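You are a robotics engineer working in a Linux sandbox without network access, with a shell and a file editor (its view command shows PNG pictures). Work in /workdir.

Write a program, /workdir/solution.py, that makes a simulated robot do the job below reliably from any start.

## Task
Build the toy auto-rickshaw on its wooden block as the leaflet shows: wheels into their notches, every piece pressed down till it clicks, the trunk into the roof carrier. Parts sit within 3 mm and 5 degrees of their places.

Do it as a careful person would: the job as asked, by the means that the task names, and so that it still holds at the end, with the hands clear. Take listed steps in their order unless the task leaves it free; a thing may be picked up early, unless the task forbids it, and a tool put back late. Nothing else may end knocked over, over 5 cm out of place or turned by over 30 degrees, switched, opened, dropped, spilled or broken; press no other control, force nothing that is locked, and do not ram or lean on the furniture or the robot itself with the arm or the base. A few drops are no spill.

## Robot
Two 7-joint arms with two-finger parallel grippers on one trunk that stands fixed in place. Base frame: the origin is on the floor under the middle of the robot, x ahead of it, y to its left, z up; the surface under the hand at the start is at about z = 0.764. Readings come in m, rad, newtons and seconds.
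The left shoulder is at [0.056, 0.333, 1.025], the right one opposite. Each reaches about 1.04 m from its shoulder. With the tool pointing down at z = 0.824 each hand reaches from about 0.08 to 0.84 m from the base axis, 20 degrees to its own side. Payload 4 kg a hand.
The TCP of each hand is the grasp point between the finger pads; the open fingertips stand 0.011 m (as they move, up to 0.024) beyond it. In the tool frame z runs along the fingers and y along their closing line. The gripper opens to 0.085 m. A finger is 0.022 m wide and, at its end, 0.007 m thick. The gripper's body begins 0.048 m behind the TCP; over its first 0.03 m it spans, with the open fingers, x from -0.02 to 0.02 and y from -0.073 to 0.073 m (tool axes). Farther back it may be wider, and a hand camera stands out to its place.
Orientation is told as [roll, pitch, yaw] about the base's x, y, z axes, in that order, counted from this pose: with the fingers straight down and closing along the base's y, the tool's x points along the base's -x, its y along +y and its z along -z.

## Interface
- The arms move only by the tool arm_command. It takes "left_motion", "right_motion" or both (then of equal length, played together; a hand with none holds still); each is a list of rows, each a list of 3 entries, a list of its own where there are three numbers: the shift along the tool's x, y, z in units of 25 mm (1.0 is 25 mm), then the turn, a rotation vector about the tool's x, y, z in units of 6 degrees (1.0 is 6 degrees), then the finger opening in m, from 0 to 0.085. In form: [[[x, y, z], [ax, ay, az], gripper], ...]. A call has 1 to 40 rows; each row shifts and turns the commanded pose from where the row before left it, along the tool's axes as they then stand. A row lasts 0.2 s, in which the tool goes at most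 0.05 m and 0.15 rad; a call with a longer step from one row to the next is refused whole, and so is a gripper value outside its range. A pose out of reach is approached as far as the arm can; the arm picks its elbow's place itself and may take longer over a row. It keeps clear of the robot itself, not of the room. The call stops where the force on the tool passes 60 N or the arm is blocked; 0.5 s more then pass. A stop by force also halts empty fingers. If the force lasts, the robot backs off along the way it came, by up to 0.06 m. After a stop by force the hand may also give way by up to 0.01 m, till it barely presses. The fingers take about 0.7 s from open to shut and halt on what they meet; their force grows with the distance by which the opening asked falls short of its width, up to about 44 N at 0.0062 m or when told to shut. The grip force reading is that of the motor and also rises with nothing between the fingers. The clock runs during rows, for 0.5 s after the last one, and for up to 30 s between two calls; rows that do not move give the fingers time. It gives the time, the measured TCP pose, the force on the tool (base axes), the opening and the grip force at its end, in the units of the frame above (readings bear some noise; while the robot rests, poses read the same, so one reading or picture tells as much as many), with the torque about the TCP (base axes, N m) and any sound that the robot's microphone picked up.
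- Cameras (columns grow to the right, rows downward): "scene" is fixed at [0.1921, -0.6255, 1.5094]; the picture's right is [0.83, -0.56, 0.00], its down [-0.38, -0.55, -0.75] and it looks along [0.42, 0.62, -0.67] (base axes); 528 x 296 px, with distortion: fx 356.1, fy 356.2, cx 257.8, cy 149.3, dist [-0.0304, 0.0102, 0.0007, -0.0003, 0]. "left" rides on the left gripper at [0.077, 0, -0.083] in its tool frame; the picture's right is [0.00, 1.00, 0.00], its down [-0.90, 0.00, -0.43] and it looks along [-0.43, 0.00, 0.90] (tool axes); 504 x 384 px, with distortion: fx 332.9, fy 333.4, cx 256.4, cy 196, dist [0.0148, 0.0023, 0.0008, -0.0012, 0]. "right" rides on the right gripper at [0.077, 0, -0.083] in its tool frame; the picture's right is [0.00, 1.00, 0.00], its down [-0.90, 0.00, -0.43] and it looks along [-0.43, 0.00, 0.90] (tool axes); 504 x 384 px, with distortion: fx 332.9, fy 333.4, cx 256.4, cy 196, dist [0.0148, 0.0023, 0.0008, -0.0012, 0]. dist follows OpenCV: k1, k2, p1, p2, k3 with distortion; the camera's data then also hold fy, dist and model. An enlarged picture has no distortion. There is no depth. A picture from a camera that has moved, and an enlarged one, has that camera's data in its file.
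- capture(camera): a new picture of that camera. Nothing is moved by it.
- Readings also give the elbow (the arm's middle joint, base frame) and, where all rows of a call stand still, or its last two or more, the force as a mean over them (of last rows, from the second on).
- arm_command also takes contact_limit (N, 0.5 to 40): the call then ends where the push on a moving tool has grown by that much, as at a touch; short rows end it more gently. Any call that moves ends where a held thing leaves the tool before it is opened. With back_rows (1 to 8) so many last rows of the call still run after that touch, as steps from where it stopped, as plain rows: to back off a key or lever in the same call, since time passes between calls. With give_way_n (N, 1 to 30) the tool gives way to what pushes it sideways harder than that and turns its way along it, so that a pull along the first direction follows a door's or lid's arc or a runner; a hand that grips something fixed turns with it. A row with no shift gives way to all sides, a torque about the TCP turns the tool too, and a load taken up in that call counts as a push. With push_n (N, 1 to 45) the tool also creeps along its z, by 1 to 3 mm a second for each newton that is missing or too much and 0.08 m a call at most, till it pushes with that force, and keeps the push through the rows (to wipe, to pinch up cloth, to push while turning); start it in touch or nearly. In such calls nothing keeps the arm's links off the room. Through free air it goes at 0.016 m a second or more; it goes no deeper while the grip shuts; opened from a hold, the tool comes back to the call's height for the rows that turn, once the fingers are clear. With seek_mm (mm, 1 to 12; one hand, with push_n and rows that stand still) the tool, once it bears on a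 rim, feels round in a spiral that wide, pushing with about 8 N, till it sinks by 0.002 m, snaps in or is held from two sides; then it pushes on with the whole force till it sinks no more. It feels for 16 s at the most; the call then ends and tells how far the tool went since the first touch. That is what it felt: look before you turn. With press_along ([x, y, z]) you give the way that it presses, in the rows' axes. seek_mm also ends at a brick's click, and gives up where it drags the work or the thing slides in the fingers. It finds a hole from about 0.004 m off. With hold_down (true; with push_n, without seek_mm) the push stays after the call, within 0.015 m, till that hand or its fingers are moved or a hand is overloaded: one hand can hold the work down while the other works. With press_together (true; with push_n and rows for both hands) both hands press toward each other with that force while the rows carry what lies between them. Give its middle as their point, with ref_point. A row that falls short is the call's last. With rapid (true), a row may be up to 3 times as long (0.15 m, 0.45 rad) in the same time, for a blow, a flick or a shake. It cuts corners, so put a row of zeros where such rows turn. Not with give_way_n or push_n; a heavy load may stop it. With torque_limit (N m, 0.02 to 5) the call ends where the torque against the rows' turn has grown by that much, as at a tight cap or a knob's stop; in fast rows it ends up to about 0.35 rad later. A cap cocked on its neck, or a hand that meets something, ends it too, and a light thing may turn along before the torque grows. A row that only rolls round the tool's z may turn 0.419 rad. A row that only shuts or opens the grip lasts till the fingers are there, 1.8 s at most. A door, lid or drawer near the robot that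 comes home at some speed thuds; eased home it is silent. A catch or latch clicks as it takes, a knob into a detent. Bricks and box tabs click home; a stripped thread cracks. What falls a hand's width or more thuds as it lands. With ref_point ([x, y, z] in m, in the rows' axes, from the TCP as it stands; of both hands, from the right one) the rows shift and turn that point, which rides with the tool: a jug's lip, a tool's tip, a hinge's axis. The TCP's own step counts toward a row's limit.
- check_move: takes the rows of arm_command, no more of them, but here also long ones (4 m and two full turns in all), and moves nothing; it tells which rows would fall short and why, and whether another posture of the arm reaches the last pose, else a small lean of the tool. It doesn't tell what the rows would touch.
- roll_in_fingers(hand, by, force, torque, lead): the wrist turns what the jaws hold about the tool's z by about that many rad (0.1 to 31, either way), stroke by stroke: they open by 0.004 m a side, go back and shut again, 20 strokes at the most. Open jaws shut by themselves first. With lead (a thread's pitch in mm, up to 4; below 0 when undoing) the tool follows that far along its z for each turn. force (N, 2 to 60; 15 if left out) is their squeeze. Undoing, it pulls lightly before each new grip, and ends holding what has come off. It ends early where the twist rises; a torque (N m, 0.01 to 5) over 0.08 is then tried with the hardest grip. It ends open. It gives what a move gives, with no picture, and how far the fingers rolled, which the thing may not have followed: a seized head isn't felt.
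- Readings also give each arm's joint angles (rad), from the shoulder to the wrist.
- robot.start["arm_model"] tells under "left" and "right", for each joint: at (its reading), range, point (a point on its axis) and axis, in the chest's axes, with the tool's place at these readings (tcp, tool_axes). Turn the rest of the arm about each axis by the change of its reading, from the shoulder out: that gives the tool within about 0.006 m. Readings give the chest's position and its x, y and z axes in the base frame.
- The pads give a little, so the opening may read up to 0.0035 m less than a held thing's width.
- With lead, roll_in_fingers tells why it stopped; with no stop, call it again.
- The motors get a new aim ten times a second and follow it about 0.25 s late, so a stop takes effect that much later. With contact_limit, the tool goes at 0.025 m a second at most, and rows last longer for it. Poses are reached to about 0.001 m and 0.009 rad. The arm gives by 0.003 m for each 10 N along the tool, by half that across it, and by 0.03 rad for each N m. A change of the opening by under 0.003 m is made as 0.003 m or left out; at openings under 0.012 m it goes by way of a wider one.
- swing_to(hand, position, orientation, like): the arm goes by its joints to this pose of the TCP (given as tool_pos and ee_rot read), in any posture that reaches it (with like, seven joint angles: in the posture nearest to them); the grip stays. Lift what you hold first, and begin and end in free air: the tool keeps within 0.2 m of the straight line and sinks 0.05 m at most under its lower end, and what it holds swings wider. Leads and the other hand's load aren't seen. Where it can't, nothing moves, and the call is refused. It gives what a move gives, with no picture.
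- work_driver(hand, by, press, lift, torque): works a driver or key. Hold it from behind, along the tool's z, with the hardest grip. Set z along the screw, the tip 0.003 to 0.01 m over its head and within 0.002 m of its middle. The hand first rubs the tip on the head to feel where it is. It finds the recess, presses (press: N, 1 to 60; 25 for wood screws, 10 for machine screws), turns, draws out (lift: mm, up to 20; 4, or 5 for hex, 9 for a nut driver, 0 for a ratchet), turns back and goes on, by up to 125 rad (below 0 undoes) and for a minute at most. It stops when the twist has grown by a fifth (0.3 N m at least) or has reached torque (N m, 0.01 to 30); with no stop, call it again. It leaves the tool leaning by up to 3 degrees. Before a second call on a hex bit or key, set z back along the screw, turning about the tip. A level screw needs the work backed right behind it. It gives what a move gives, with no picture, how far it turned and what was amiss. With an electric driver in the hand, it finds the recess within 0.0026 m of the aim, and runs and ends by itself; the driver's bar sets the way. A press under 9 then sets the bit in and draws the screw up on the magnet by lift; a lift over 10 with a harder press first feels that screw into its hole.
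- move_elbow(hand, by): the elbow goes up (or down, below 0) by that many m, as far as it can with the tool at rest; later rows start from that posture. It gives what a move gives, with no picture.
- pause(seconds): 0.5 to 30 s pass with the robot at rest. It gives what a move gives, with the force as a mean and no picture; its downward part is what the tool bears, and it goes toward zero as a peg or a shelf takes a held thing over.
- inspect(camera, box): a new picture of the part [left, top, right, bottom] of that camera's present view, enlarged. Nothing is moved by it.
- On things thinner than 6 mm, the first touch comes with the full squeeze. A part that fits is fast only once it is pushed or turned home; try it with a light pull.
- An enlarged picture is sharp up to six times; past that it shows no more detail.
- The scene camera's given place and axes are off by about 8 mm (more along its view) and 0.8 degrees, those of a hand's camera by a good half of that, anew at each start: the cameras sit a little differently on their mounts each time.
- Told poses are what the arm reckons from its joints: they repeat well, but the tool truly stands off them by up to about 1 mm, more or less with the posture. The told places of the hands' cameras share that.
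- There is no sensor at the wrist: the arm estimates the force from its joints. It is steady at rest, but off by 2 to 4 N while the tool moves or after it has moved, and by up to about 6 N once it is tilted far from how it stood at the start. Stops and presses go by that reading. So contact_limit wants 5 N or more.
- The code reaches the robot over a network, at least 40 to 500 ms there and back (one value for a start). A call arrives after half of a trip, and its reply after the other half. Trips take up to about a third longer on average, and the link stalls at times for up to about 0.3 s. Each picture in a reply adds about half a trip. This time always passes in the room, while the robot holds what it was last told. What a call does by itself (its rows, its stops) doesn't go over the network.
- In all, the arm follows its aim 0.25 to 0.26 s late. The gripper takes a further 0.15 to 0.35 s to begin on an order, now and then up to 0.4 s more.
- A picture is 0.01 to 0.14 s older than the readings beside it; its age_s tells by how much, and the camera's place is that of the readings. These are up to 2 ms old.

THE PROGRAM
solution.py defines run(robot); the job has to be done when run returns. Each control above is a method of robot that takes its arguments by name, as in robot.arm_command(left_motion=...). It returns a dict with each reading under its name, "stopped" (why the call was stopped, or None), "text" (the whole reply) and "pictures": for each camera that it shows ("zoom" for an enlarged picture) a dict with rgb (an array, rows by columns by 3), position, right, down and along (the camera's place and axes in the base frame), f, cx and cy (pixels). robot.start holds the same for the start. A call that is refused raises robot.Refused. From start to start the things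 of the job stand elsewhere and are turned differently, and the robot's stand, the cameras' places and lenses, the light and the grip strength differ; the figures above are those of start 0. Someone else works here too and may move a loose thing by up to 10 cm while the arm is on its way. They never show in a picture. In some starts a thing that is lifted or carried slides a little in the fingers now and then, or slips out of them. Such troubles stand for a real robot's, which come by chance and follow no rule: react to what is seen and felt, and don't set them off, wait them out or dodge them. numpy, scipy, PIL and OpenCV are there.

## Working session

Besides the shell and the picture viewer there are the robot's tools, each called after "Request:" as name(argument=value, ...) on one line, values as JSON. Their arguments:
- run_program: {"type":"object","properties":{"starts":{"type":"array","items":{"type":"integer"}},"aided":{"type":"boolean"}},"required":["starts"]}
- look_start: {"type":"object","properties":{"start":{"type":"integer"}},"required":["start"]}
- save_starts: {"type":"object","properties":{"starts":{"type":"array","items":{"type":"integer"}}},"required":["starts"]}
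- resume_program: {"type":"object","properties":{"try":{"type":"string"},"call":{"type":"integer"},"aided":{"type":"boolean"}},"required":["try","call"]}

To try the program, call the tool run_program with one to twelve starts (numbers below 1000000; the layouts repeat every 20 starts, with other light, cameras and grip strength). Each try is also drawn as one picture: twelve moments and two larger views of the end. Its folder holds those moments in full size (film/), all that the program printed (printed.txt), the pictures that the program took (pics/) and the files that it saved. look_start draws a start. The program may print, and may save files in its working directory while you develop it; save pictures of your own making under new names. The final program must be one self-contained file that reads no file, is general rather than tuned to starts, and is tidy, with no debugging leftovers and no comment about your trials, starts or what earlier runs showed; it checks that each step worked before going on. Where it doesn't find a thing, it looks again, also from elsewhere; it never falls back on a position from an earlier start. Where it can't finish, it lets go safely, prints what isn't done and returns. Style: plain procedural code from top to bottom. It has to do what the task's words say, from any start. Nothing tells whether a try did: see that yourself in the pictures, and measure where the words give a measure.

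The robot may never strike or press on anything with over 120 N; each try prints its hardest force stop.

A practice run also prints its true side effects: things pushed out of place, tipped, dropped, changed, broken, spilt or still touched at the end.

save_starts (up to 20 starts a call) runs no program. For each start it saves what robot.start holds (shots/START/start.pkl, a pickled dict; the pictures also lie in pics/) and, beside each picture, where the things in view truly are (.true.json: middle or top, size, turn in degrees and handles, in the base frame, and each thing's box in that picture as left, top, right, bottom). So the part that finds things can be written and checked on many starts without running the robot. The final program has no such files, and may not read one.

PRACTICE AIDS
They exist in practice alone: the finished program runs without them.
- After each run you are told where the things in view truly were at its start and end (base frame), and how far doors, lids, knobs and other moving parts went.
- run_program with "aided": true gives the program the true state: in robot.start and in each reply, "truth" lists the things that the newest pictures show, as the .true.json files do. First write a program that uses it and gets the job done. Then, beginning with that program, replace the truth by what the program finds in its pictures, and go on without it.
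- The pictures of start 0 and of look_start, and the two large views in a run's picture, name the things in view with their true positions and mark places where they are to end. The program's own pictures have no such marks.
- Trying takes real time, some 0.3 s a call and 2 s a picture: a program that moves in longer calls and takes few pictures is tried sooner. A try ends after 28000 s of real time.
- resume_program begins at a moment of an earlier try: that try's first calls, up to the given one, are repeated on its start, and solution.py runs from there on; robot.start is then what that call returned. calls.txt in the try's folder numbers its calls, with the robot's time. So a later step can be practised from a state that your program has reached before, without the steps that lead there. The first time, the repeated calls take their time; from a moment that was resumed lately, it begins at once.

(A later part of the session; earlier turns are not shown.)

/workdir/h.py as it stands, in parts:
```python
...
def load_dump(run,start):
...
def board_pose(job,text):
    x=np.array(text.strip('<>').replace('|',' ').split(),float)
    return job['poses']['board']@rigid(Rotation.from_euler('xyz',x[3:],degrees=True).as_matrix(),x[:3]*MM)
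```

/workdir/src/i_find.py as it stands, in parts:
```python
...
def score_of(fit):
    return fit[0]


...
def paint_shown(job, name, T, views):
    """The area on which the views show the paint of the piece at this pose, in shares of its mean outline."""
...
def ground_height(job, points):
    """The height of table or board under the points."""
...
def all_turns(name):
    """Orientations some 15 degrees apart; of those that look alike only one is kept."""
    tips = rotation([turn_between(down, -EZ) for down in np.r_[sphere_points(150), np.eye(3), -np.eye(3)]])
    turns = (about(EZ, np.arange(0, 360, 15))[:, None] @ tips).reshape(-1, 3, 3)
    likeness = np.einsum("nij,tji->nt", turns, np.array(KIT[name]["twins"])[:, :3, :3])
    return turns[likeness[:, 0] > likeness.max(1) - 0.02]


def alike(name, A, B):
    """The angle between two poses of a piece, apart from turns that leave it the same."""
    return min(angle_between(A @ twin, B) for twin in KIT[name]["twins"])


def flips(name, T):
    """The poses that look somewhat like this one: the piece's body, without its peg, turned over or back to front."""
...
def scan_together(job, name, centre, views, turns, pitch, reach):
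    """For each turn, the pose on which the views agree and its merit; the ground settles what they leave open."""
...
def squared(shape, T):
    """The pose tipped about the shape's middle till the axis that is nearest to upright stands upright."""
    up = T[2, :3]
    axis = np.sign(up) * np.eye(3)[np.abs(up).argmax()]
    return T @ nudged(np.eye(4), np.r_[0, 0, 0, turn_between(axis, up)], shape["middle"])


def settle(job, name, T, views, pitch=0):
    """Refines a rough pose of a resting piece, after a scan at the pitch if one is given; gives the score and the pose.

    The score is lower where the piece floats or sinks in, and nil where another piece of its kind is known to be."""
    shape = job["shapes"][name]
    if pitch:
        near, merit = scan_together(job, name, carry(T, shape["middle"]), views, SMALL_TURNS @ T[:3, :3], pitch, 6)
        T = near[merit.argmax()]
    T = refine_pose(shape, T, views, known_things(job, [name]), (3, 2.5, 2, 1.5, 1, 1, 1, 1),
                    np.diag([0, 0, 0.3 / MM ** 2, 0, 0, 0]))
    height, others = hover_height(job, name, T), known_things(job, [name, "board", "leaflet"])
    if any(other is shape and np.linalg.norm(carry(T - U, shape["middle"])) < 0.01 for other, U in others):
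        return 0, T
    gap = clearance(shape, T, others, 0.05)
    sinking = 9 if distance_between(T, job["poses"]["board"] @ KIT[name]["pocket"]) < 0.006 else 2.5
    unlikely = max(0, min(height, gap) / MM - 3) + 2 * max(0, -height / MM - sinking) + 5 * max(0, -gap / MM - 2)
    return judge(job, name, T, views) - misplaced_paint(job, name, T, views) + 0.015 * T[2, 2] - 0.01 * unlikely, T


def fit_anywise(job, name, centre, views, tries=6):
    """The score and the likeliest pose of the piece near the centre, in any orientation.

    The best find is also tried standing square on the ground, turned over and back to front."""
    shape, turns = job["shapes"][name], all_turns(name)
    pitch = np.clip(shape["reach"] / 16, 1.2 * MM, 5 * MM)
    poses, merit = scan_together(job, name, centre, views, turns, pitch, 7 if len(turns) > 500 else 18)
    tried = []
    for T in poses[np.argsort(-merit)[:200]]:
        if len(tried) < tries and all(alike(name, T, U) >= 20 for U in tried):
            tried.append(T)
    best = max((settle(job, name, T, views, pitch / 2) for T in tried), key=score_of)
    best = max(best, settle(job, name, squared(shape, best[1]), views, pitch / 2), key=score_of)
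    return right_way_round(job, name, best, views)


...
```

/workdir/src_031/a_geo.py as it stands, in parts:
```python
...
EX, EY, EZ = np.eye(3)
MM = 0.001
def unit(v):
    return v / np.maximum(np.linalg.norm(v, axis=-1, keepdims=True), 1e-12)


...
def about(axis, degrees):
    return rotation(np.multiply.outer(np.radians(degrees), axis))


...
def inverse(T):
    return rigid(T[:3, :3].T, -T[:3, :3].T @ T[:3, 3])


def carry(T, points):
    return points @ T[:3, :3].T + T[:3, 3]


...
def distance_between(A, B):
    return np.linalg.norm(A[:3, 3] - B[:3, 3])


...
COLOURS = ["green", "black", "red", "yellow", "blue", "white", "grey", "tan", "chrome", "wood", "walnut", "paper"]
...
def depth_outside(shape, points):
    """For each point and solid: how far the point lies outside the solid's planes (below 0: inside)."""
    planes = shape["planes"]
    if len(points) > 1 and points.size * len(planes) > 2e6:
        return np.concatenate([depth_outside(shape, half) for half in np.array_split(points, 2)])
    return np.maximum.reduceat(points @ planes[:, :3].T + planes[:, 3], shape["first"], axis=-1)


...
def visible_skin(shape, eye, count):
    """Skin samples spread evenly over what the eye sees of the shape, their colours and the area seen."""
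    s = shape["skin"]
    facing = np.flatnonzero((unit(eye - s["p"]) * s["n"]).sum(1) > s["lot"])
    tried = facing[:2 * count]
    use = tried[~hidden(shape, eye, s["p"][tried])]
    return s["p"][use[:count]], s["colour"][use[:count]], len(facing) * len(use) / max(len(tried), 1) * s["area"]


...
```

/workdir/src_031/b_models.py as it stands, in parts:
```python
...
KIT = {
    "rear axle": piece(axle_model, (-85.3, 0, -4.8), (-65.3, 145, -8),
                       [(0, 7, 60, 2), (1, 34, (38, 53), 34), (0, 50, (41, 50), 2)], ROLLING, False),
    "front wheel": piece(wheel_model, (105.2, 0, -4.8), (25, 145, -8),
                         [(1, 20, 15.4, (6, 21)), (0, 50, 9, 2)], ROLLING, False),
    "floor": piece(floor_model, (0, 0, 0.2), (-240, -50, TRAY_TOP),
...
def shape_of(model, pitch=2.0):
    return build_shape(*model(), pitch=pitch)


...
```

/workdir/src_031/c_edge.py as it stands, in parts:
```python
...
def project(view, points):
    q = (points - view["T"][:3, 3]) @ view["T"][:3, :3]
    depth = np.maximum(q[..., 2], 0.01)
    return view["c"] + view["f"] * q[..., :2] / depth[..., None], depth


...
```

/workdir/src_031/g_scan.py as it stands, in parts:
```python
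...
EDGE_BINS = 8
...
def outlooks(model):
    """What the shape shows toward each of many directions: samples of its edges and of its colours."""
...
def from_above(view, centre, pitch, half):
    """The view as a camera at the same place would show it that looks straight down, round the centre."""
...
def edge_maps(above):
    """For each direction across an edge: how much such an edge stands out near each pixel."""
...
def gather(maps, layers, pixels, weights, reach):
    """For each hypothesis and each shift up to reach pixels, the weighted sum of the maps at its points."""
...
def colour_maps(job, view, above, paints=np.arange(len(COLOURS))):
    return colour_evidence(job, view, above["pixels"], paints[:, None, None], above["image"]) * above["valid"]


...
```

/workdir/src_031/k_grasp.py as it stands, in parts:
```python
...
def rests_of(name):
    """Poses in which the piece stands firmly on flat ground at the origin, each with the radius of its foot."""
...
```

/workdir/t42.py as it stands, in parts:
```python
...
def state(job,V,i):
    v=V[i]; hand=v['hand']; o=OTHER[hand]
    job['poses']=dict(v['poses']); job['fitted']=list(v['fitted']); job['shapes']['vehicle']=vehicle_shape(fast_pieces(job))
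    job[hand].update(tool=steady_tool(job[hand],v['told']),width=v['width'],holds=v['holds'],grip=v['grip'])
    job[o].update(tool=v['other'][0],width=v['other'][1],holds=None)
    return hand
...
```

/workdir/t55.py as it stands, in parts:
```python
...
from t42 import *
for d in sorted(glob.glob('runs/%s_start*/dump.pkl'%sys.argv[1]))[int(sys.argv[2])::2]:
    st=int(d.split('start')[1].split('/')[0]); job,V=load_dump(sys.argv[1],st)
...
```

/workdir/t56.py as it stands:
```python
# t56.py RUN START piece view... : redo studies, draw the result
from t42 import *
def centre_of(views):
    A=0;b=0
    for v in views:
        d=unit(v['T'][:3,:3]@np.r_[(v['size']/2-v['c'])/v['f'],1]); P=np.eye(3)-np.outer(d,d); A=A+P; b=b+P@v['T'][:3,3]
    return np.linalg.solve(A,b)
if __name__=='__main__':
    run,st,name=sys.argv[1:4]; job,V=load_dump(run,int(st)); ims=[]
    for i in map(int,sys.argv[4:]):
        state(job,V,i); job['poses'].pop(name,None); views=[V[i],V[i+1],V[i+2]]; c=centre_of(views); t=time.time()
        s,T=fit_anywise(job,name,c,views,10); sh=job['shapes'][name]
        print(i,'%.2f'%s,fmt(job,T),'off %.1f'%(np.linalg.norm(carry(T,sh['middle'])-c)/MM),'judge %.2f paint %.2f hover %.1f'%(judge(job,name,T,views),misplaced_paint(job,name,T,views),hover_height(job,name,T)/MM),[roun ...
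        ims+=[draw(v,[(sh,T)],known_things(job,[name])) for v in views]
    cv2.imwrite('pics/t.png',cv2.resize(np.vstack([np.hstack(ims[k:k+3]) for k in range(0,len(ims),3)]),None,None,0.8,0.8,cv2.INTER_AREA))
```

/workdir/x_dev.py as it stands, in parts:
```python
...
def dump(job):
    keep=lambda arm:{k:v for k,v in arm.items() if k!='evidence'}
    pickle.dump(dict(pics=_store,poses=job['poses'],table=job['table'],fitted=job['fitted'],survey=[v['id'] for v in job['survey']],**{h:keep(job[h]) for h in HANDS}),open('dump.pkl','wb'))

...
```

View /workdir/pics/t.png

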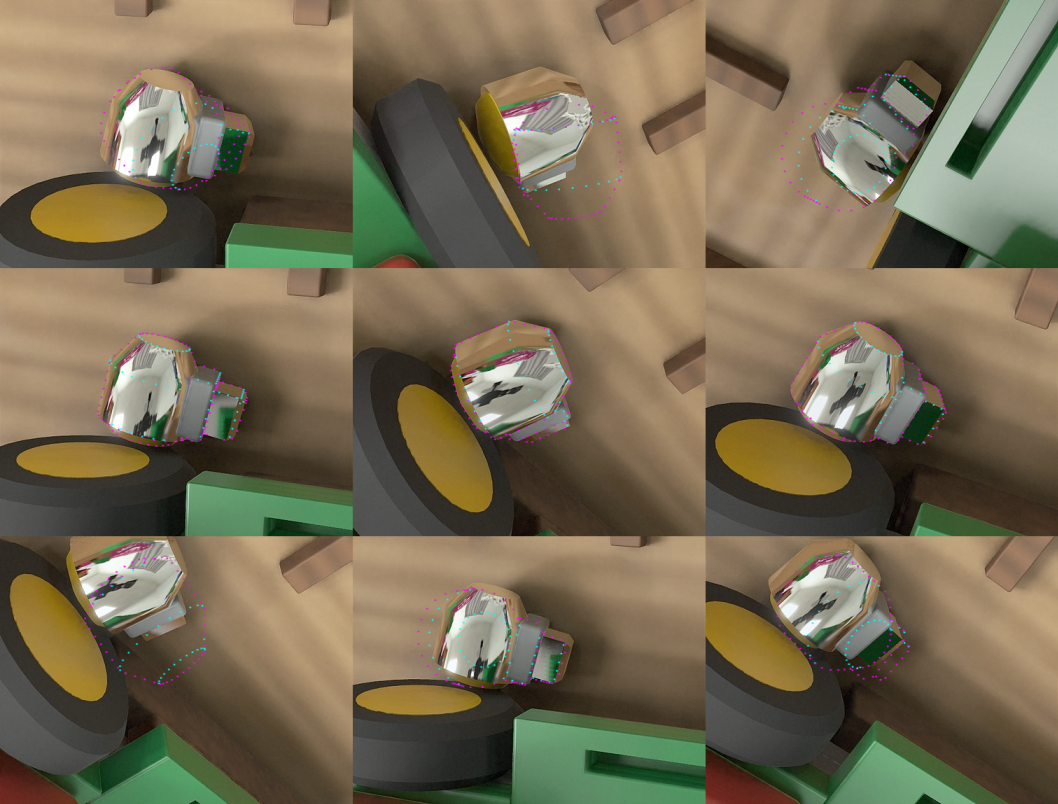

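```bash
cd /workdir && export OMP_NUM_THREADS=1 && cat > t58.py <<'EOF'
from t56 import *
for n in KIT: print(n,[(np.round(r[2,:3],2).tolist()) for r,_ in rests_of(n)],len(all_turns(n)))
EOF
python t58.py | cut -c1-260; grep -h "study headlamp.*True" runs/02[6-9]_start*/log.txt runs/031_start*/log.txt | awk '{print $6,$7,$8,$9,$10,$11}' | sort -n | head -40
```

```text
rear axle [[0.0, 0.0, 1.0]] 122
front wheel [[0.0, 0.0, 1.0]] 122
floor [[0.3, 0.0, -0.95], [0.07, 0.0, 1.0]] 3744
mudguard [[1.0, 0.0, 0.0], [0.0, 1.0, 0.0], [-0.0, 0.0, -1.0], [-0.0, -1.0, 0.0], [-0.17, 0.0, 0.99]] 3744
headlamp [[1.0, 0.0, 0.0], [0.92, -0.0, 0.4], [0.57, 0.81, 0.14], [0.57, -0.81, 0.14], [-0.0, 0.95, 0.3], [0.0, 0.0, 1.0], [-0.0, -0.95, 0.3], [-0.97, 0.09, 0.22], [-0.97, -0.09, 0.22]] 3744
driver seat [[1.0, 0.0, 0.0], [0.0, 1.0, 0.0], [0.0, 0.86, 0.5], [0.0, 0.0, 1.0], [-0.0, 0.0, -1.0]] 2054
passenger seat [[1.0, -0.0, 0.0], [-0.0, 1.0, 0.0], [0.0, 0.0, 1.0], [-0.0, -1.0, 0.0], [-0.74, 0.0, -0.67]] 3744
handlebar [[1.0, -0.0, 0.0], [0.0, 0.88, 0.47]] 2054
rear shell [[1.0, 0.0, -0.01], [0.0, 1.0, 0.0], [-0.0, 0.0, -1.0], [-0.0, -1.0, 0.0], [-0.42, 0.0, 0.91], [-0.79, 0.0, -0.61]] 3744
cowl [[1.0, 0.0, 0.0], [0.0, 1.0, 0.0], [-0.0, 0.0, -1.0], [-0.0, -1.0, 0.0], [-1.0, 0.0, -0.01]] 3744
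windscreen [[1.0, 0.0, 0.0], [-0.0, 0.0, -1.0]] 2054
right door [[0.0, 1.0, -0.01]] 2054
left door [[0.0, 1.0, -0.01]] 2054
canopy [[0.17, 0.0, -0.99], [-0.03, 0.0, 1.0]] 3744
roof carrier [[1.0, 0.0, 0.0], [-0.0, 1.0, 0.0], [0.0, 0.0, 1.0], [-0.0, 0.0, -1.0]] 2054
trunk [[1.0, 0.0, 0.0], [0.0, 1.0, 0.0], [0.0, 0.0, 1.0], [-0.0, 0.0, -1.0]] 2054
0.397 <-435.0 -47.6 -32.6|-78.7 -3.3 62.7>
0.401 <231.3 90.8 -14.0|-73.6 -0.9 -16.2>
0.425 <94.7 82.8 -23.2|81.7 -36.9 -19.4>
0.435 <-123.3 62.4 -9.6|169.5 -3.4 165.3>
0.441 <-130.7 157.2 -24.7|-10.5 73.6 -86.1>
0.478 <146.5 16.4 -26.2|-74.3 -2.2 -170.2>
0.482 <-125.7 125.2 -25.8|-74.0 -2.2 -164.2>
0.487 <-435.3 -47.3 -33.7|-74.2 -3.1 59.5>
0.499 <96.6 81.6 -22.9|82.0 -36.5 -19.1>
0.501 <96.6 81.6 -23.7|81.5 -35.9 -18.3>
0.504 <96.7 81.2 -24.5|82.8 -35.3 -18.6>
0.523 <-131.3 111.3 -25.5|-74.3 -2.3 147.2>
0.551 <-377.2 23.7 -17.0|8.0 0.7 7.3>
0.566 <-435.3 -48.3 -34.3|-76.1 -2.2 59.5>
0.58 <-2.9 60.4 -22.6|103.9 -89.6 145.4>
0.593 <-149.3 251.0 -34.1|-1.3 -66.0 58.5>
0.607 <-137.6 71.9 -24.2|-10.6 73.0 -41.4>
0.627 <26.5 117.0 -19.4|-97.6 56.1 129.2>
0.637 <332.6 24.1 -18.1|75.1 -3.0 -95.6>
0.658 <322.5 48.6 -18.2|76.2 -2.5 -94.2>
0.658 <336.2 20.5 -18.4|75.5 -3.1 -89.2>
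0.686 <-242.2 90.4 -0.8|169.0 -2.6 161.3>
0.687 <-242.1 90.5 -0.7|169.1 -2.3 161.6>
0.688 <-242.2 90.5 -0.8|168.9 -2.4 161.7>
0.689 <-242.2 90.5 -1.2|168.9 -2.4 161.5>
0.695 <-242.1 90.5 -0.9|169.0 -2.4 161.5>
0.698 <-242.2 90.5 -0.8|169.1 -2.4 161.6>
0.698 <-322.7 -66.2 -14.9|82.3 -39.7 -17.9>
0.699 <-242.3 90.5 -0.9|168.9 -2.3 161.6>
0.7 <-242.2 90.5 -0.9|168.9 -2.3 161.5>
0.701 <-242.1 90.6 -0.9|168.8 -2.3 161.9>
0.701 <-242.3 90.6 -0.8|169.0 -2.3 161.8>
0.702 <-242.0 90.5 -0.6|168.8 -2.3 161.9>
0.703 <-242.1 90.6 -0.6|169.1 -2.3 161.9>
0.705 <-242.1 90.6 -0.8|169.1 -2.1 162.1>
0.707 <-242.2 90.5 -1.1|169.0 -2.1 162.0>
0.708 <-242.2 90.5 -1.0|169.0 -2.2 161.7>
0.71 <-242.1 90.5 -0.7|169.0 -2.0 161.7>
0.71 <-242.1 90.5 -0.9|168.9 -2.3 161.8>
0.71 <-242.2 90.4 -1.0|169.0 -2.2 161.6>
```

```bash
cd /workdir && export OMP_NUM_THREADS=1 && python - <<'EOF'
p='src/i_find.py'; s=open(p).read()
old=s[s.index('def fit_anywise(job'):]
new='''def rough_poses(job, name, centre, views, turns, pitch, count):
    """The few poses near the centre, of unlike turns, that a scan of the views likes best."""
    poses, merit = scan_together(job, name, centre, views, turns, pitch, 7 if len(turns) > 500 else 18)
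    chosen = []
    for T in poses[np.argsort(-merit)[:200]]:
        if len(chosen) < count and all(alike(name, T, U) >= 20 for U in chosen):
            chosen.append(T)
    return chosen


def fit_anywise(job, name, centre, views, tries):
    """The score and the likeliest pose of the piece near the centre, as it would lie on flat ground or in any other way.

    The best find is also tried standing square, turned over and back to front."""
    shape = job["shapes"][name]
    pitch = np.clip(shape["reach"] / 16, 1.2 * MM, 5 * MM)
    lying = np.vstack([about(EZ, np.arange(0, 360, 10)) @ rest[:3, :3] for rest, _ in rests_of(name)])
    best = max((settle(job, name, T, views, pitch / 2) for turns in (lying, all_turns(name))
                for T in rough_poses(job, name, centre, views, turns, pitch, tries)), key=score_of)
    best = max(best, settle(job, name, squared(shape, best[1]), views, pitch / 2), key=score_of)
    return max([best] + [settle(job, name, T, views) for T in flips(name, best[1])],
               key=lambda fit: score_of(fit) + 0.5 * paint_shown(job, name, fit[1], views))
'''
s=s.replace(old,new)
open(p,'w').write(s)
EOF
python t56.py 031 308 headlamp 230 266 305
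cat > t59.py <<'EOF'
# t59.py RUN parity [piece] : redo every study
from t56 import *
for d in sorted(glob.glob('runs/%s_start*/dump.pkl'%sys.argv[1]))[int(sys.argv[2])::2]:
    st=int(d.split('start')[1].split('/')[0]); job,V=load_dump(sys.argv[1],st)
    for l in open(d.replace('dump.pkl','log.txt')):
        m=re.match(r' *(\d+) +study (.*) v(\d+)\.\. (True|False) ([-\d.e]+) (<.*?>|None)',l)
        if not m or (len(sys.argv)>3 and sys.argv[3] not in m[2]): continue
        name,i=m[2],int(m[3])
        if i+1>=job['npics']: continue
        state(job,V,i); job['poses'].pop(name,None)
        views=[V[k] for k in (i,i+1,i+2) if k<job['npics'] and name not in V[k]['poses'] and not V[k]['holds']]
        if len(views)<3: continue
        t=time.time(); c=centre_of(views); s,T=fit_anywise(job,name,c,views,10)
        ch=alike(name,T,board_pose(job,m[6])) if m[4]=='True' else -1
        print(st,name.replace(' ','_'),'v%d'%i,m[5],'%.2f'%s,'%.0f'%ch,'%.0f'%(np.linalg.norm(carry(T,job['shapes'][name]['middle'])-c)/MM),m[6],fmt(job,T),'%.0fs'%(time.time()-t),flush=True)
        for k in (i,i+1,i+2): V.pop(k,None)
EOF
(python t59.py 031 0 > o0.txt 2>&1 &  python t59.py 031 1 > o1.txt 2>&1; wait); cat o0.txt o1.txt | wc -l; cat o0.txt o1.txt | awk '($5>0.36||$4>0.36) && ($5-$4>0.04 || $4-$5>0.04 || $6>10)' | cut -c1-150
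```

```text
230 0.29 <-67.4 64.0 -24.9|16.5 4.3 -108.6> off 7.3 judge 0.31 paint 0.04 hover -0.3 [np.float64(0.39), np.float64(0.35), np.float64(0.38)] 4s
266 0.38 <-69.9 63.9 -24.4|-7.7 -2.7 -15.4> off 5.1 judge 0.38 paint 0.02 hover 0.7 [np.float64(0.52), np.float64(0.38), np.float64(0.41)] 5s
305 0.38 <-61.0 63.4 -15.8|27.3 49.4 -166.2> off 12.0 judge 0.39 paint 0.02 hover 8.4 [np.float64(0.29), np.float64(0.49), np.float64(0.47)] 5s
Still running in the background as job /tmp/bash_jobs.1000/0afbdc57ed68 (pid 6094).
```

```bash
cd /workdir && kill -- -$(cat /tmp/bash_jobs.1000/0afbdc57ed68/pid); cat o0.txt o1.txt | wc -l; cat o0.txt o1.txt | awk '($5>0.36||$4>0.36) && ($5-$4>0.04 || $4-$5>0.04 || $6>10)' | cut -c1-150; grep -n "scan(" src/*.py
```

```text
234
300 right_door v134 0.538 0.41 1 24 <-352.9 129.3 -23.1|-19.0 -0.0 -179.9> <-352.9 128.0 -18.7|18.6 -0.1 0.6> 4s
300 right_door v207 0.657 0.49 3 20 <-353.6 126.4 -23.4|-18.8 0.1 0.4> <-353.0 125.4 -24.7|-21.2 -1.0 -0.5> 6s
300 left_door v213 0.614 0.51 6 10 <-353.4 167.6 -23.9|18.0 0.2 -179.5> <-355.6 168.2 -21.4|-18.0 5.3 -0.7> 6s
300 passenger_seat v219 0.413 0.79 178 27 <-483.0 178.8 -20.9|-128.3 84.5 -70.5> <-453.8 224.7 -12.1|-179.9 47.7 57.6> 6s
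300 headlamp v303 0.0767 0.67 -1 27 None <322.1 48.7 -18.3|75.3 -2.6 -93.9> 4s
300 left_door v451 0.739 0.63 5 12 <-355.1 169.7 -23.4|17.6 0.0 -179.8> <-355.0 167.6 -22.4|-22.3 -0.6 -0.2> 3s
300 left_door v486 0.722 0.65 4 12 <-354.8 169.2 -23.8|17.9 0.0 -179.8> <-354.6 167.6 -22.3|-22.0 -0.7 -0.4> 5s
300 left_door v493 0.732 0.63 4 12 <-354.2 169.5 -24.0|18.1 -0.1 -179.7> <-354.1 167.8 -22.4|-22.5 -0.7 -0.2> 5s
300 left_door v532 0.178 0.61 -1 56 None <-351.7 64.2 -20.9|90.2 -0.1 -0.8> 5s
300 roof_carrier v573 0.311 0.88 -1 56 None <113.7 104.3 -17.9|0.4 -0.2 45.9> 5s
300 trunk v592 0.89 0.92 180 35 <124.1 62.9 -3.2|-178.5 -8.7 97.2> <122.8 66.8 -28.9|-1.6 8.8 -82.8> 5s
303 driver_seat v145 0.363 0.85 -1 26 None <-290.8 414.4 -29.0|170.1 -89.2 109.6> 3s
303 handlebar v178 0.239 0.81 -1 54 None <-263.2 77.7 -19.7|72.2 -89.7 -104.9> 3s
303 passenger_seat v193 0.2 0.89 -1 72 None <-285.9 19.0 -1.7|157.8 -89.5 -5.3> 4s
306 mudguard v103 0.558 0.54 91 21 <107.4 40.0 -21.2|-0.1 -50.8 -89.6> <89.2 53.7 -10.8|-91.9 -51.1 -87.9> 6s
306 handlebar v250 0.75 0.49 94 27 <-126.3 50.3 -25.5|0.4 0.6 90.2> <-125.6 -2.0 31.6|-173.5 -85.6 83.8> 5s
302 handlebar v194 0.0711 0.75 -1 54 None <138.5 -131.8 -35.3|-76.4 -88.1 132.7> 5s
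302 roof_carrier v250 0.316 0.86 -1 41 None <78.0 164.3 -22.5|-0.9 16.9 54.1> 4s
302 cowl v282 0.557 0.77 180 36 <253.8 107.9 -13.1|-51.5 86.4 168.8> <216.0 75.8 -9.9|151.7 82.8 -168.1> 6s
302 cowl v300 -0.0266 0.49 -1 63 None <257.5 1.2 -4.5|82.5 -89.0 88.0> 6s
304 left_door v135 0.81 0.70 86 18 <-352.2 174.5 -24.8|-0.6 -0.1 179.4> <-312.8 173.5 17.4|-5.7 86.2 173.7> 6s
304 windscreen v285 0.257 0.68 -1 66 None <118.4 79.6 -21.8|-179.7 -77.8 -146.2> 5s
304 right_door v376 0.189 0.39 -1 43 None <-15.4 21.7 3.7|86.9 7.0 3.3> 5s
304 right_door v419 0.794 0.62 30 10 <-349.8 174.7 -18.5|-0.5 2.4 179.4> <-369.7 174.8 -9.5|0.6 27.4 -0.2> 4s
304 right_door v426 0.778 0.68 26 11 <-353.6 174.1 -20.1|0.1 1.8 -0.6> <-334.8 173.9 -7.7|0.1 -24.6 -0.7> 4s
304 right_door v433 0.786 0.67 93 8 <-352.2 174.0 -16.8|0.1 -1.3 179.2> <-308.7 173.3 21.1|-174.8 -87.9 174.1> 3s
304 right_door v440 0.744 0.69 23 8 <-349.2 174.0 -22.0|-0.1 2.4 179.4> <-334.0 174.0 -9.3|0.1 -25.4 -0.6> 3s
304 right_door v454 0.634 0.75 180 4 <-351.7 173.9 57.9|-179.9 1.8 -0.6> <-351.7 173.6 -13.4|-0.2 1.4 -0.7> 4s
304 right_door v460 0.634 0.66 43 7 <-337.9 174.2 -10.3|0.3 -26.1 -0.6> <-360.2 174.3 -11.7|0.2 16.7 -0.4> 4s
304 right_door v467 0.653 0.74 86 4 <-312.1 173.4 15.6|0.2 86.3 179.3> <-350.6 174.3 -14.9|0.2 0.1 -0.9> 4s
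304 right_door v474 0.695 0.61 38 18 <-359.3 174.6 -19.9|0.4 8.2 -0.6> <-341.3 174.4 -5.3|0.5 -29.8 -1.0> 4s
304 right_door v481 0.664 0.68 125 13 <-394.6 174.4 29.5|-179.6 -81.6 -0.9> <-332.2 174.1 -7.9|0.2 -26.3 -0.7> 4s
304 right_door v488 0.716 0.67 92 6 <-313.8 173.7 17.7|15.8 -89.5 -16.4> <-352.5 174.0 58.7|-179.8 -1.7 -0.6> 4s
304 right_door v495 0.741 0.56 23 17 <-350.2 175.5 -17.3|-0.5 6.1 179.2> <-342.0 175.2 -4.5|0.6 -29.3 -1.1> 5s
304 right_door v502 0.65 0.75 176 7 <-351.2 174.5 63.3|180.0 2.8 -0.7> <-357.1 175.0 -13.8|0.2 7.1 -0.7> 5s
304 right_door v516 0.705 0.65 18 10 <-354.6 175.0 -20.0|0.1 3.3 -0.7> <-364.1 174.8 -7.4|-0.1 21.8 -0.8> 5s
304 right_door v523 0.743 0.69 90 8 <-354.0 174.5 -19.8|0.2 -0.6 179.2> <-313.5 174.0 21.9|29.2 89.5 -151.7> 5s
304 right_door v530 0.62 0.62 114 12 <-393.1 175.3 18.6|-1.3 88.0 -2.2> <-334.8 175.0 -6.4|0.5 -25.8 -1.1> 4s
304 right_door v537 0.73 0.65 35 8 <-353.9 175.2 -21.1|0.3 1.3 -0.6> <-332.1 174.9 -4.4|0.3 -33.3 -0.9> 4s
304 right_door v544 0.726 0.66 22 13 <-349.2 175.1 -21.9|-0.4 2.7 179.3> <-336.2 174.8 -7.9|0.3 -24.8 -0.7> 4s
307 mudguard v131 0.068 0.62 -1 86 None <-47.3 106.5 6.5|177.6 -7.4 31.5> 5s
307 driver_seat v168 0.308 0.75 -1 27 None <-185.0 41.9 -13.9|44.8 0.9 -86.2> 3s
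307 rear_shell v240 0.0465 0.67 -1 107 None <18.5 110.3 -9.2|165.9 -82.8 177.4> 7s
src/g_scan.py:79:def scan(job, model, view, centre, turns, pitch, reach):
src/h_cal.py:47:        poses, merit = scan(job, frame_model, view, centre, turns, 1.5 * MM, slack) if slack else ([T], [1])
src/i_find.py:132:    scans = [scan(job, KIT[name]["model"], view, centre, turns, pitch, reach) for view in views]
src/j_survey.py:23:            poses, merit = scan(job, frame_model, view, centre, about(EZ, np.arange(0, 360, 3)), 3 * MM, 55)
```

```bash
cd /workdir && export OMP_NUM_THREADS=1 && grep -n "def depth_outside" -A10 src/a_geo.py && sed -n 38,52p src/h_cal.py && python - <<'EOF'
p='src/g_scan.py'; s=open(p).read()
old=s[s.index('def scan(job'):]
new='''def scan_merits(job, model, view, centre, turns, pitch, reach):
    """How well the view shows the shape with each turn at each shift of up to reach pixels from the centre."""
    directions, points, along, weights, probes, paints, signs = outlooks(model)
    above = from_above(view, centre, pitch, int(1.2 * shape_of(model)["reach"] / pitch) + reach + 5)
    side = (unit(view["T"][:3, 3] - centre) @ turns @ directions.T).argmax(1)
    points, along, probes = (v[side] @ turns.swapaxes(1, 2) for v in (points, along, probes))
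    pixels = project(above, centre + points)[0]
    dx, dy = (project(above, centre + points + along * MM)[0] - pixels).transpose(2, 0, 1)
    layers = np.round(np.arctan2(dx, -dy) / np.pi * EDGE_BINS).astype(int) % EDGE_BINS
    merit = gather(edge_maps(above), layers, pixels, weights[side], reach)
    if "evidence" in job[view["hand"]]:
        pixels = project(above, centre + probes)[0]
        merit += 0.5 * gather(colour_maps(job, view, above), paints[side], pixels, signs[side], reach)
    return merit


def scan(job, model, views, centre, turns, pitch, reach):
    """For each turn of the shape, its best pose at the centre's height and within reach pixels, and that pose's merit."""
    merit = sum(scan_merits(job, model, view, centre, turns, pitch, reach) for view in views)
    best = merit.reshape(len(turns), -1).argmax(1)
    y, x = np.subtract(np.unravel_index(best, merit.shape[1:]), reach) * pitch
    poses = np.tile(np.eye(4), (len(turns), 1, 1))
    poses[:, :3, :3] = turns
    poses[:, :3, 3] = centre + np.c_[-x, y, 0 * x] - turns @ shape_of(model)["middle"]
    return poses, merit.max((1, 2))
'''
open(p,'w').write(s.replace(old,new))
for p in ('src/h_cal.py','src/j_survey.py'):
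    s=open(p).read(); open(p,'w').write(s.replace('frame_model, view, centre','frame_model, [view], centre'))
p='src/i_find.py'; s=open(p).read()
s=s.replace('KIT[name]["model"], view, centre','KIT[name]["model"], [view], centre')
old=s[s.index('def rough_poses(job'):]
new='''def scan_lying(job, name, centre, views, pitch):
    """Poses in which the piece lies firmly on the ground round the centre, and their merits."""
    ground = np.r_[centre[:2], ground_height(job, centre[None])]
    scans = [scan(job, KIT[name]["model"], views, ground + EZ * carry(rest, job["shapes"][name]["middle"]),
                  about(EZ, np.arange(0, 360, 10)) @ rest[:3, :3], pitch, 20) for rest, _ in rests_of(name)]
    return map(np.concatenate, zip(*scans))


def fit_anywise(job, name, centre, views, tries):
    """The score and the likeliest pose of the piece near the centre, lying firmly or in any other orientation.

    The best find is also tried standing square on the ground, turned over and back to front."""
    shape, turns, fits = job["shapes"][name], all_turns(name), []
    pitch = np.clip(shape["reach"] / 16, 1.2 * MM, 5 * MM)
    for poses, merit in (scan_together(job, name, centre, views, turns, pitch, 7 if len(turns) > 500 else 18),
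                         scan_lying(job, name, centre, views, pitch)):
        tried = []
        for T in poses[np.argsort(-merit)[:200]]:
            if len(tried) < tries and all(alike(name, T, U) >= 20 for U in tried):
                tried.append(T)
        fits += [settle(job, name, T, views, pitch / 2) for T in tried]
    best = max(fits, key=score_of)
    best = max(best, settle(job, name, squared(shape, best[1]), views, pitch / 2), key=score_of)
    return max([best] + [settle(job, name, T, views) for T in flips(name, best[1])],
               key=lambda fit: score_of(fit) + 0.5 * paint_shown(job, name, fit[1], views))
'''
s=s.replace(old,new)
s=s.replace('''    if any(other is shape and np.linalg.norm(carry(T - U, shape["middle"])) < 0.01 for other, U in others):
''','''    if any(depth_outside(shape, carry(inverse(U) @ T, shape["middle"][None])).min() < MM
           for other, U in others if other is shape):
''')
open(p,'w').write(s)
EOF
cat > t60.py <<'EOF'
from t56 import *
run,st,name,true=sys.argv[1:5]; job,V=load_dump(run,int(st))
for i in map(int,sys.argv[5:]):
    state(job,V,i); job['poses'].pop(name,None); views=[V[i],V[i+1],V[i+2]]; c=centre_of(views); sh=job['shapes'][name]; T0=board_pose(job,true)
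    pitch = np.clip(sh["reach"] / 16, 1.2 * MM, 5 * MM)
    print(i,'true direct %.2f scan %.2f'%(settle(job,name,T0,views)[0],settle(job,name,T0,views,pitch/2)[0]))
    for pt in (pitch,pitch*0.6):
        poses,merit=scan_lying(job,name,c,views,pt); o=np.argsort(-merit)
        print('  ',[(r,round(float(merit[k]),2),round(alike(name,poses[k],T0)),round(distance_between(poses[k],T0)/MM,1)) for r,k in enumerate(o) if alike(name,poses[k],T0)<12][:3],'top %.2f'%merit.max(),fmt(job,poses[o[0]]))
EOF
python t60.py 031 308 headlamp "<-62.2 62.3 -25.9|74.8 -2.0 -103.9>" 230 266 305; python t56.py 031 308 headlamp 230 266 305
```

```text
139:def depth_outside(shape, points):
140-    """For each point and solid: how far the point lies outside the solid's planes (below 0: inside)."""
141-    planes = shape["planes"]
142-    if len(points) > 1 and points.size * len(planes) > 2e6:
143-        return np.concatenate([depth_outside(shape, half) for half in np.array_split(points, 2)])
144-    return np.maximum.reduceat(points @ planes[:, :3].T + planes[:, 3], shape["first"], axis=-1)
145-
146-
147-def build_shape(solids, rims=(), pitch=2.0):
148-    """Joins solids into a shape with sample points on its outer edges and on its skin."""
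149-    planes = [s["planes"] - [0, 0, 0, s["radius"]] for s in solids]

def frame_in_view(job, view, slack):
    """How well and at which pose the view shows the frame, which may seem off by the slack (mm) in any direction."""
    frame, T = job["shapes"]["frame"], job["poses"]["frame"]
    block, middle = [(job["shapes"]["board"], T)], carry(T, frame["middle"])
    sight, turns = unit(middle - view["T"][:3, 3]), about(EZ, np.arange(-4, 5)) @ T[:3, :3]
    fits = []
    for depth in np.arange(-slack, slack + 1, 6):
        centre = middle + sight * depth * MM
        poses, merit = scan(job, frame_model, view, centre, turns, 1.5 * MM, slack) if slack else ([T], [1])
        found = refine_pose(frame, poses[np.argmax(merit)], [view], block, (3, 2, 1.5, 1, 1, 1))
        fits.append((edge_agreement(frame, found, view, block)[0], found))
    return max(fits, key=score_of)


230 true direct 0.32 scan 0.31
   [(0, 0.78, 7, np.float64(1.5)), (3, 0.78, 5, np.float64(0.8))] top 0.78 <-61.9 60.9 -26.4|72.3 0.0 -110.4>
   [(0, 0.74, 5, np.float64(0.5)), (1, 0.71, 7, np.float64(0.8))] top 0.74 <-62.1 62.4 -26.4|72.3 0.0 -100.4>
266 true direct 0.50 scan 0.49
   [(11, 0.98, 5, np.float64(0.7)), (70, 0.84, 7, np.float64(1.9))] top 1.14 <-61.8 62.1 -24.0|-22.5 75.9 151.9>
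   [(5, 0.99, 5, np.float64(1.0)), (27, 0.82, 7, np.float64(1.5))] top 1.08 <-61.8 61.8 -24.0|22.5 75.9 -172.8>
305 true direct 0.51 scan 0.51
   [(1, 1.1, 5, np.float64(1.0)), (31, 0.89, 7, np.float64(2.3))] top 1.10 <-63.1 61.4 -24.0|22.5 75.9 -172.8>
   [(2, 1.08, 5, np.float64(1.0)), (21, 0.84, 7, np.float64(1.1))] top 1.10 <-62.4 61.6 -24.0|22.5 75.9 -172.8>
230 0.31 <-62.1 62.0 -25.9|76.6 -2.1 -103.0> off 0.6 judge 0.35 paint 0.04 hover -0.6 [np.float64(0.71), np.float64(0.42), np.float64(0.7)] 4s
266 0.50 <-62.2 62.3 -25.9|74.2 -1.9 -104.1> off 3.9 judge 0.52 paint 0.02 hover -0.1 [np.float64(0.65), np.float64(0.66), np.float64(0.78)] 4s
305 0.51 <-62.2 62.2 -26.3|73.4 -2.1 -104.0> off 21.0 judge 0.52 paint 0.02 hover -0.3 [np.float64(0.68), np.float64(0.61), np.float64(0.76)] 4s
```

```bash
cd /workdir && export OMP_NUM_THREADS=1 && sed -i 's/t=time.time(); c=centre_of(views); s,T/t=time.time(); c=centre_of(views) if m[4]!="True" else carry(board_pose(job,m[6]),job["shapes"][name]["middle"])+np.random.default_rng(i).normal(0,0.003,3); s,T/' t59.py && (python t59.py 031 0 lamp > o0.txt 2>&1 &  python t59.py 031 1 lamp > o1.txt 2>&1; wait); cat o0.txt o1.txt > a.txt; wc -l a.txt; python - <<'EOF'
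p='/workdir/src/a_geo.py'; s=open(p).read()
s=s.replace('''    """Skin samples spread evenly over what the eye sees of the shape, their colours and the area seen."""
    s = shape["skin"]
    facing = np.flatnonzero((unit(eye - s["p"]) * s["n"]).sum(1) > s["lot"])
''','''    """Skin samples spread evenly over what the eye sees of the shape, their colours and the area seen.

    Chrome that is seen at a slant is left out, for it mirrors the ground."""
    s = shape["skin"]
    least = np.maximum(s["lot"], 0.75 * (s["colour"] == COLOURS.index("chrome")))
    facing = np.flatnonzero((unit(eye - s["p"]) * s["n"]).sum(1) > least)
''')
open(p,'w').write(s)
EOF
grep -n "^COLOURS" src/*.py
```

```text
115 a.txt
src/a_geo.py:77:COLOURS = ["green", "black", "red", "yellow", "blue", "white", "grey", "tan", "chrome", "wood", "walnut", "paper"]
```

```bash
cd /workdir && export OMP_NUM_THREADS=1 && (python t59.py 031 0 lamp > o0.txt 2>&1 &  python t59.py 031 1 lamp > o1.txt 2>&1; wait); cat o0.txt o1.txt > b.txt; python - <<'EOF'
import re
for a,b in zip(open('/workdir/a.txt'),open('/workdir/b.txt')):
    A,B=a.split(),b.split()
    if max(float(A[3]),float(A[4]),float(B[4]))>0.33: print(A[0],A[2],A[3],A[4],B[4],'ch',A[5],B[5],'off',B[6],re.findall('<.*?>',b)[-1])
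EOF
```

```text
300 v281 0.482 0.48 0.51 ch 0 0 off 3 <-125.7 125.2 -25.8|-74.0 -2.2 -164.2>
300 v291 0.658 0.66 0.68 ch 1 0 off 9 <336.2 20.5 -18.3|75.6 -3.2 -89.2>
300 v297 0.637 0.63 0.66 ch 0 0 off 4 <332.6 24.1 -18.1|75.1 -3.1 -95.6>
300 v303 0.0767 0.66 0.69 ch -1 -1 off 27 <322.1 48.7 -18.2|75.4 -2.6 -93.9>
300 v306 0.658 0.66 0.68 ch 1 1 off 3 <322.5 48.6 -18.1|76.7 -3.6 -94.2>
303 v27 0.499 0.51 0.53 ch 0 0 off 5 <96.6 81.6 -22.9|81.9 -36.3 -19.0>
303 v95 0.425 0.42 0.46 ch 0 0 off 6 <94.7 82.8 -23.2|81.8 -36.9 -19.4>
306 v222 0.523 0.53 0.55 ch 1 0 off 4 <-131.2 111.3 -25.6|-74.4 -2.2 147.1>
308 v30 0.487 0.50 0.54 ch 0 5 off 6 <-435.3 -47.4 -33.7|-73.1 -8.2 57.6>
308 v209 0.716 0.71 0.75 ch 1 0 off 5 <-341.2 85.0 -18.4|3.7 -66.0 -27.2>
308 v243 0.261 0.37 0.38 ch -1 -1 off 8 <-61.9 62.3 -25.7|77.0 -2.1 -103.1>
308 v254 0.244 0.38 0.39 ch -1 -1 off 23 <-62.1 62.1 -25.7|78.1 -1.9 -102.9>
308 v266 0.374 0.50 0.51 ch -1 -1 off 4 <-62.2 62.3 -25.9|74.1 -2.0 -104.1>
308 v285 0.278 0.35 0.36 ch -1 -1 off 3 <-62.2 62.1 -25.7|77.3 -2.1 -103.8>
308 v305 0.358 0.51 0.51 ch -1 -1 off 21 <-62.2 62.2 -26.3|73.4 -2.1 -104.0>
310 v246 0.705 0.70 0.76 ch 0 0 off 2 <-242.1 90.6 -0.8|169.1 -2.1 162.1>
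310 v258 0.707 0.70 0.76 ch 0 0 off 2 <-242.2 90.5 -1.1|169.0 -2.1 162.0>
310 v267 0.71 0.70 0.76 ch 0 0 off 5 <-242.1 90.5 -0.7|169.0 -2.0 161.7>
310 v276 0.701 0.70 0.75 ch 0 0 off 3 <-242.1 90.6 -0.9|168.8 -2.3 161.9>
310 v288 0.695 0.70 0.74 ch 0 0 off 4 <-242.1 90.5 -0.9|169.0 -2.4 161.5>
310 v297 0.722 0.73 0.76 ch 0 0 off 4 <-242.2 90.6 -0.5|169.0 -2.0 161.9>
310 v309 0.71 0.70 0.75 ch 0 0 off 6 <-242.2 90.4 -1.0|169.0 -2.2 161.6>
310 v318 0.701 0.70 0.75 ch 0 0 off 4 <-242.3 90.6 -0.8|169.0 -2.3 161.7>
310 v327 0.689 0.69 0.74 ch 0 0 off 3 <-242.2 90.5 -1.2|169.0 -2.4 161.5>
310 v336 0.7 0.70 0.75 ch 0 0 off 4 <-242.2 90.5 -0.8|169.0 -2.3 161.5>
310 v345 0.686 0.68 0.73 ch 0 0 off 2 <-242.2 90.4 -0.8|169.1 -2.6 161.3>
310 v354 0.687 0.69 0.74 ch 0 0 off 6 <-242.1 90.5 -0.7|169.1 -2.2 161.6>
310 v366 0.703 0.71 0.75 ch 0 0 off 4 <-242.1 90.6 -0.6|169.1 -2.4 161.9>
310 v375 0.699 0.70 0.74 ch 0 0 off 4 <-242.3 90.5 -0.9|168.9 -2.2 161.6>
310 v384 0.332 0.36 0.37 ch -1 -1 off 9 <232.5 90.4 -9.0|-90.6 -2.5 10.2>
310 v387 0.714 0.71 0.76 ch 0 0 off 8 <-242.1 90.4 -1.0|169.0 -2.1 162.1>
310 v396 0.401 0.41 0.41 ch 124 123 off 7 <231.4 99.5 -15.0|3.2 1.7 89.9>
310 v419 0.71 0.71 0.76 ch 0 0 off 5 <-242.0 90.5 -0.9|168.9 -2.3 161.8>
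310 v428 0.711 0.71 0.76 ch 0 0 off 7 <-242.1 90.6 -0.8|169.0 -2.0 161.7>
310 v437 0.711 0.70 0.75 ch 0 0 off 4 <-242.1 90.6 -1.1|169.0 -2.1 162.0>
310 v449 0.698 0.69 0.73 ch 0 0 off 6 <-242.2 90.5 -0.8|169.1 -2.4 161.7>
310 v458 0.708 0.71 0.74 ch 0 0 off 8 <-242.2 90.5 -1.0|169.0 -2.2 161.8>
310 v467 0.702 0.71 0.75 ch 0 0 off 4 <-242.0 90.5 -0.7|168.9 -2.2 161.9>
310 v476 0.688 0.69 0.73 ch 0 0 off 6 <-242.2 90.5 -0.8|168.9 -2.4 161.7>
313 v164 0.593 0.60 0.69 ch 0 0 off 7 <-149.3 251.0 -34.1|-1.2 -65.9 58.5>
302 v150 0.478 0.47 0.46 ch 0 0 off 3 <146.5 16.4 -26.2|-74.3 -2.2 -170.3>
304 v192 0.627 0.62 0.65 ch 1 0 off 5 <26.5 117.0 -19.4|-98.2 56.2 128.4>
307 v207 0.441 0.44 0.45 ch 0 1 off 5 <-130.7 157.2 -24.7|-12.4 73.5 -88.2>
309 v190 0.435 0.44 0.45 ch 0 0 off 4 <-123.3 62.4 -9.6|169.4 -3.6 165.4>
309 v214 0.724 0.72 0.74 ch 0 0 off 6 <220.3 163.1 -6.7|-154.1 -62.7 149.8>
309 v224 0.58 0.58 0.57 ch 0 0 off 2 <-2.9 60.4 -22.6|117.5 -89.5 131.8>
311 v185 0.108 0.34 0.23 ch -1 -1 off 28 <-119.5 67.9 -21.0|96.1 7.6 -68.1>
311 v188 0.607 0.60 0.58 ch 0 0 off 5 <-137.6 71.9 -24.2|-10.4 72.9 -41.2>
```

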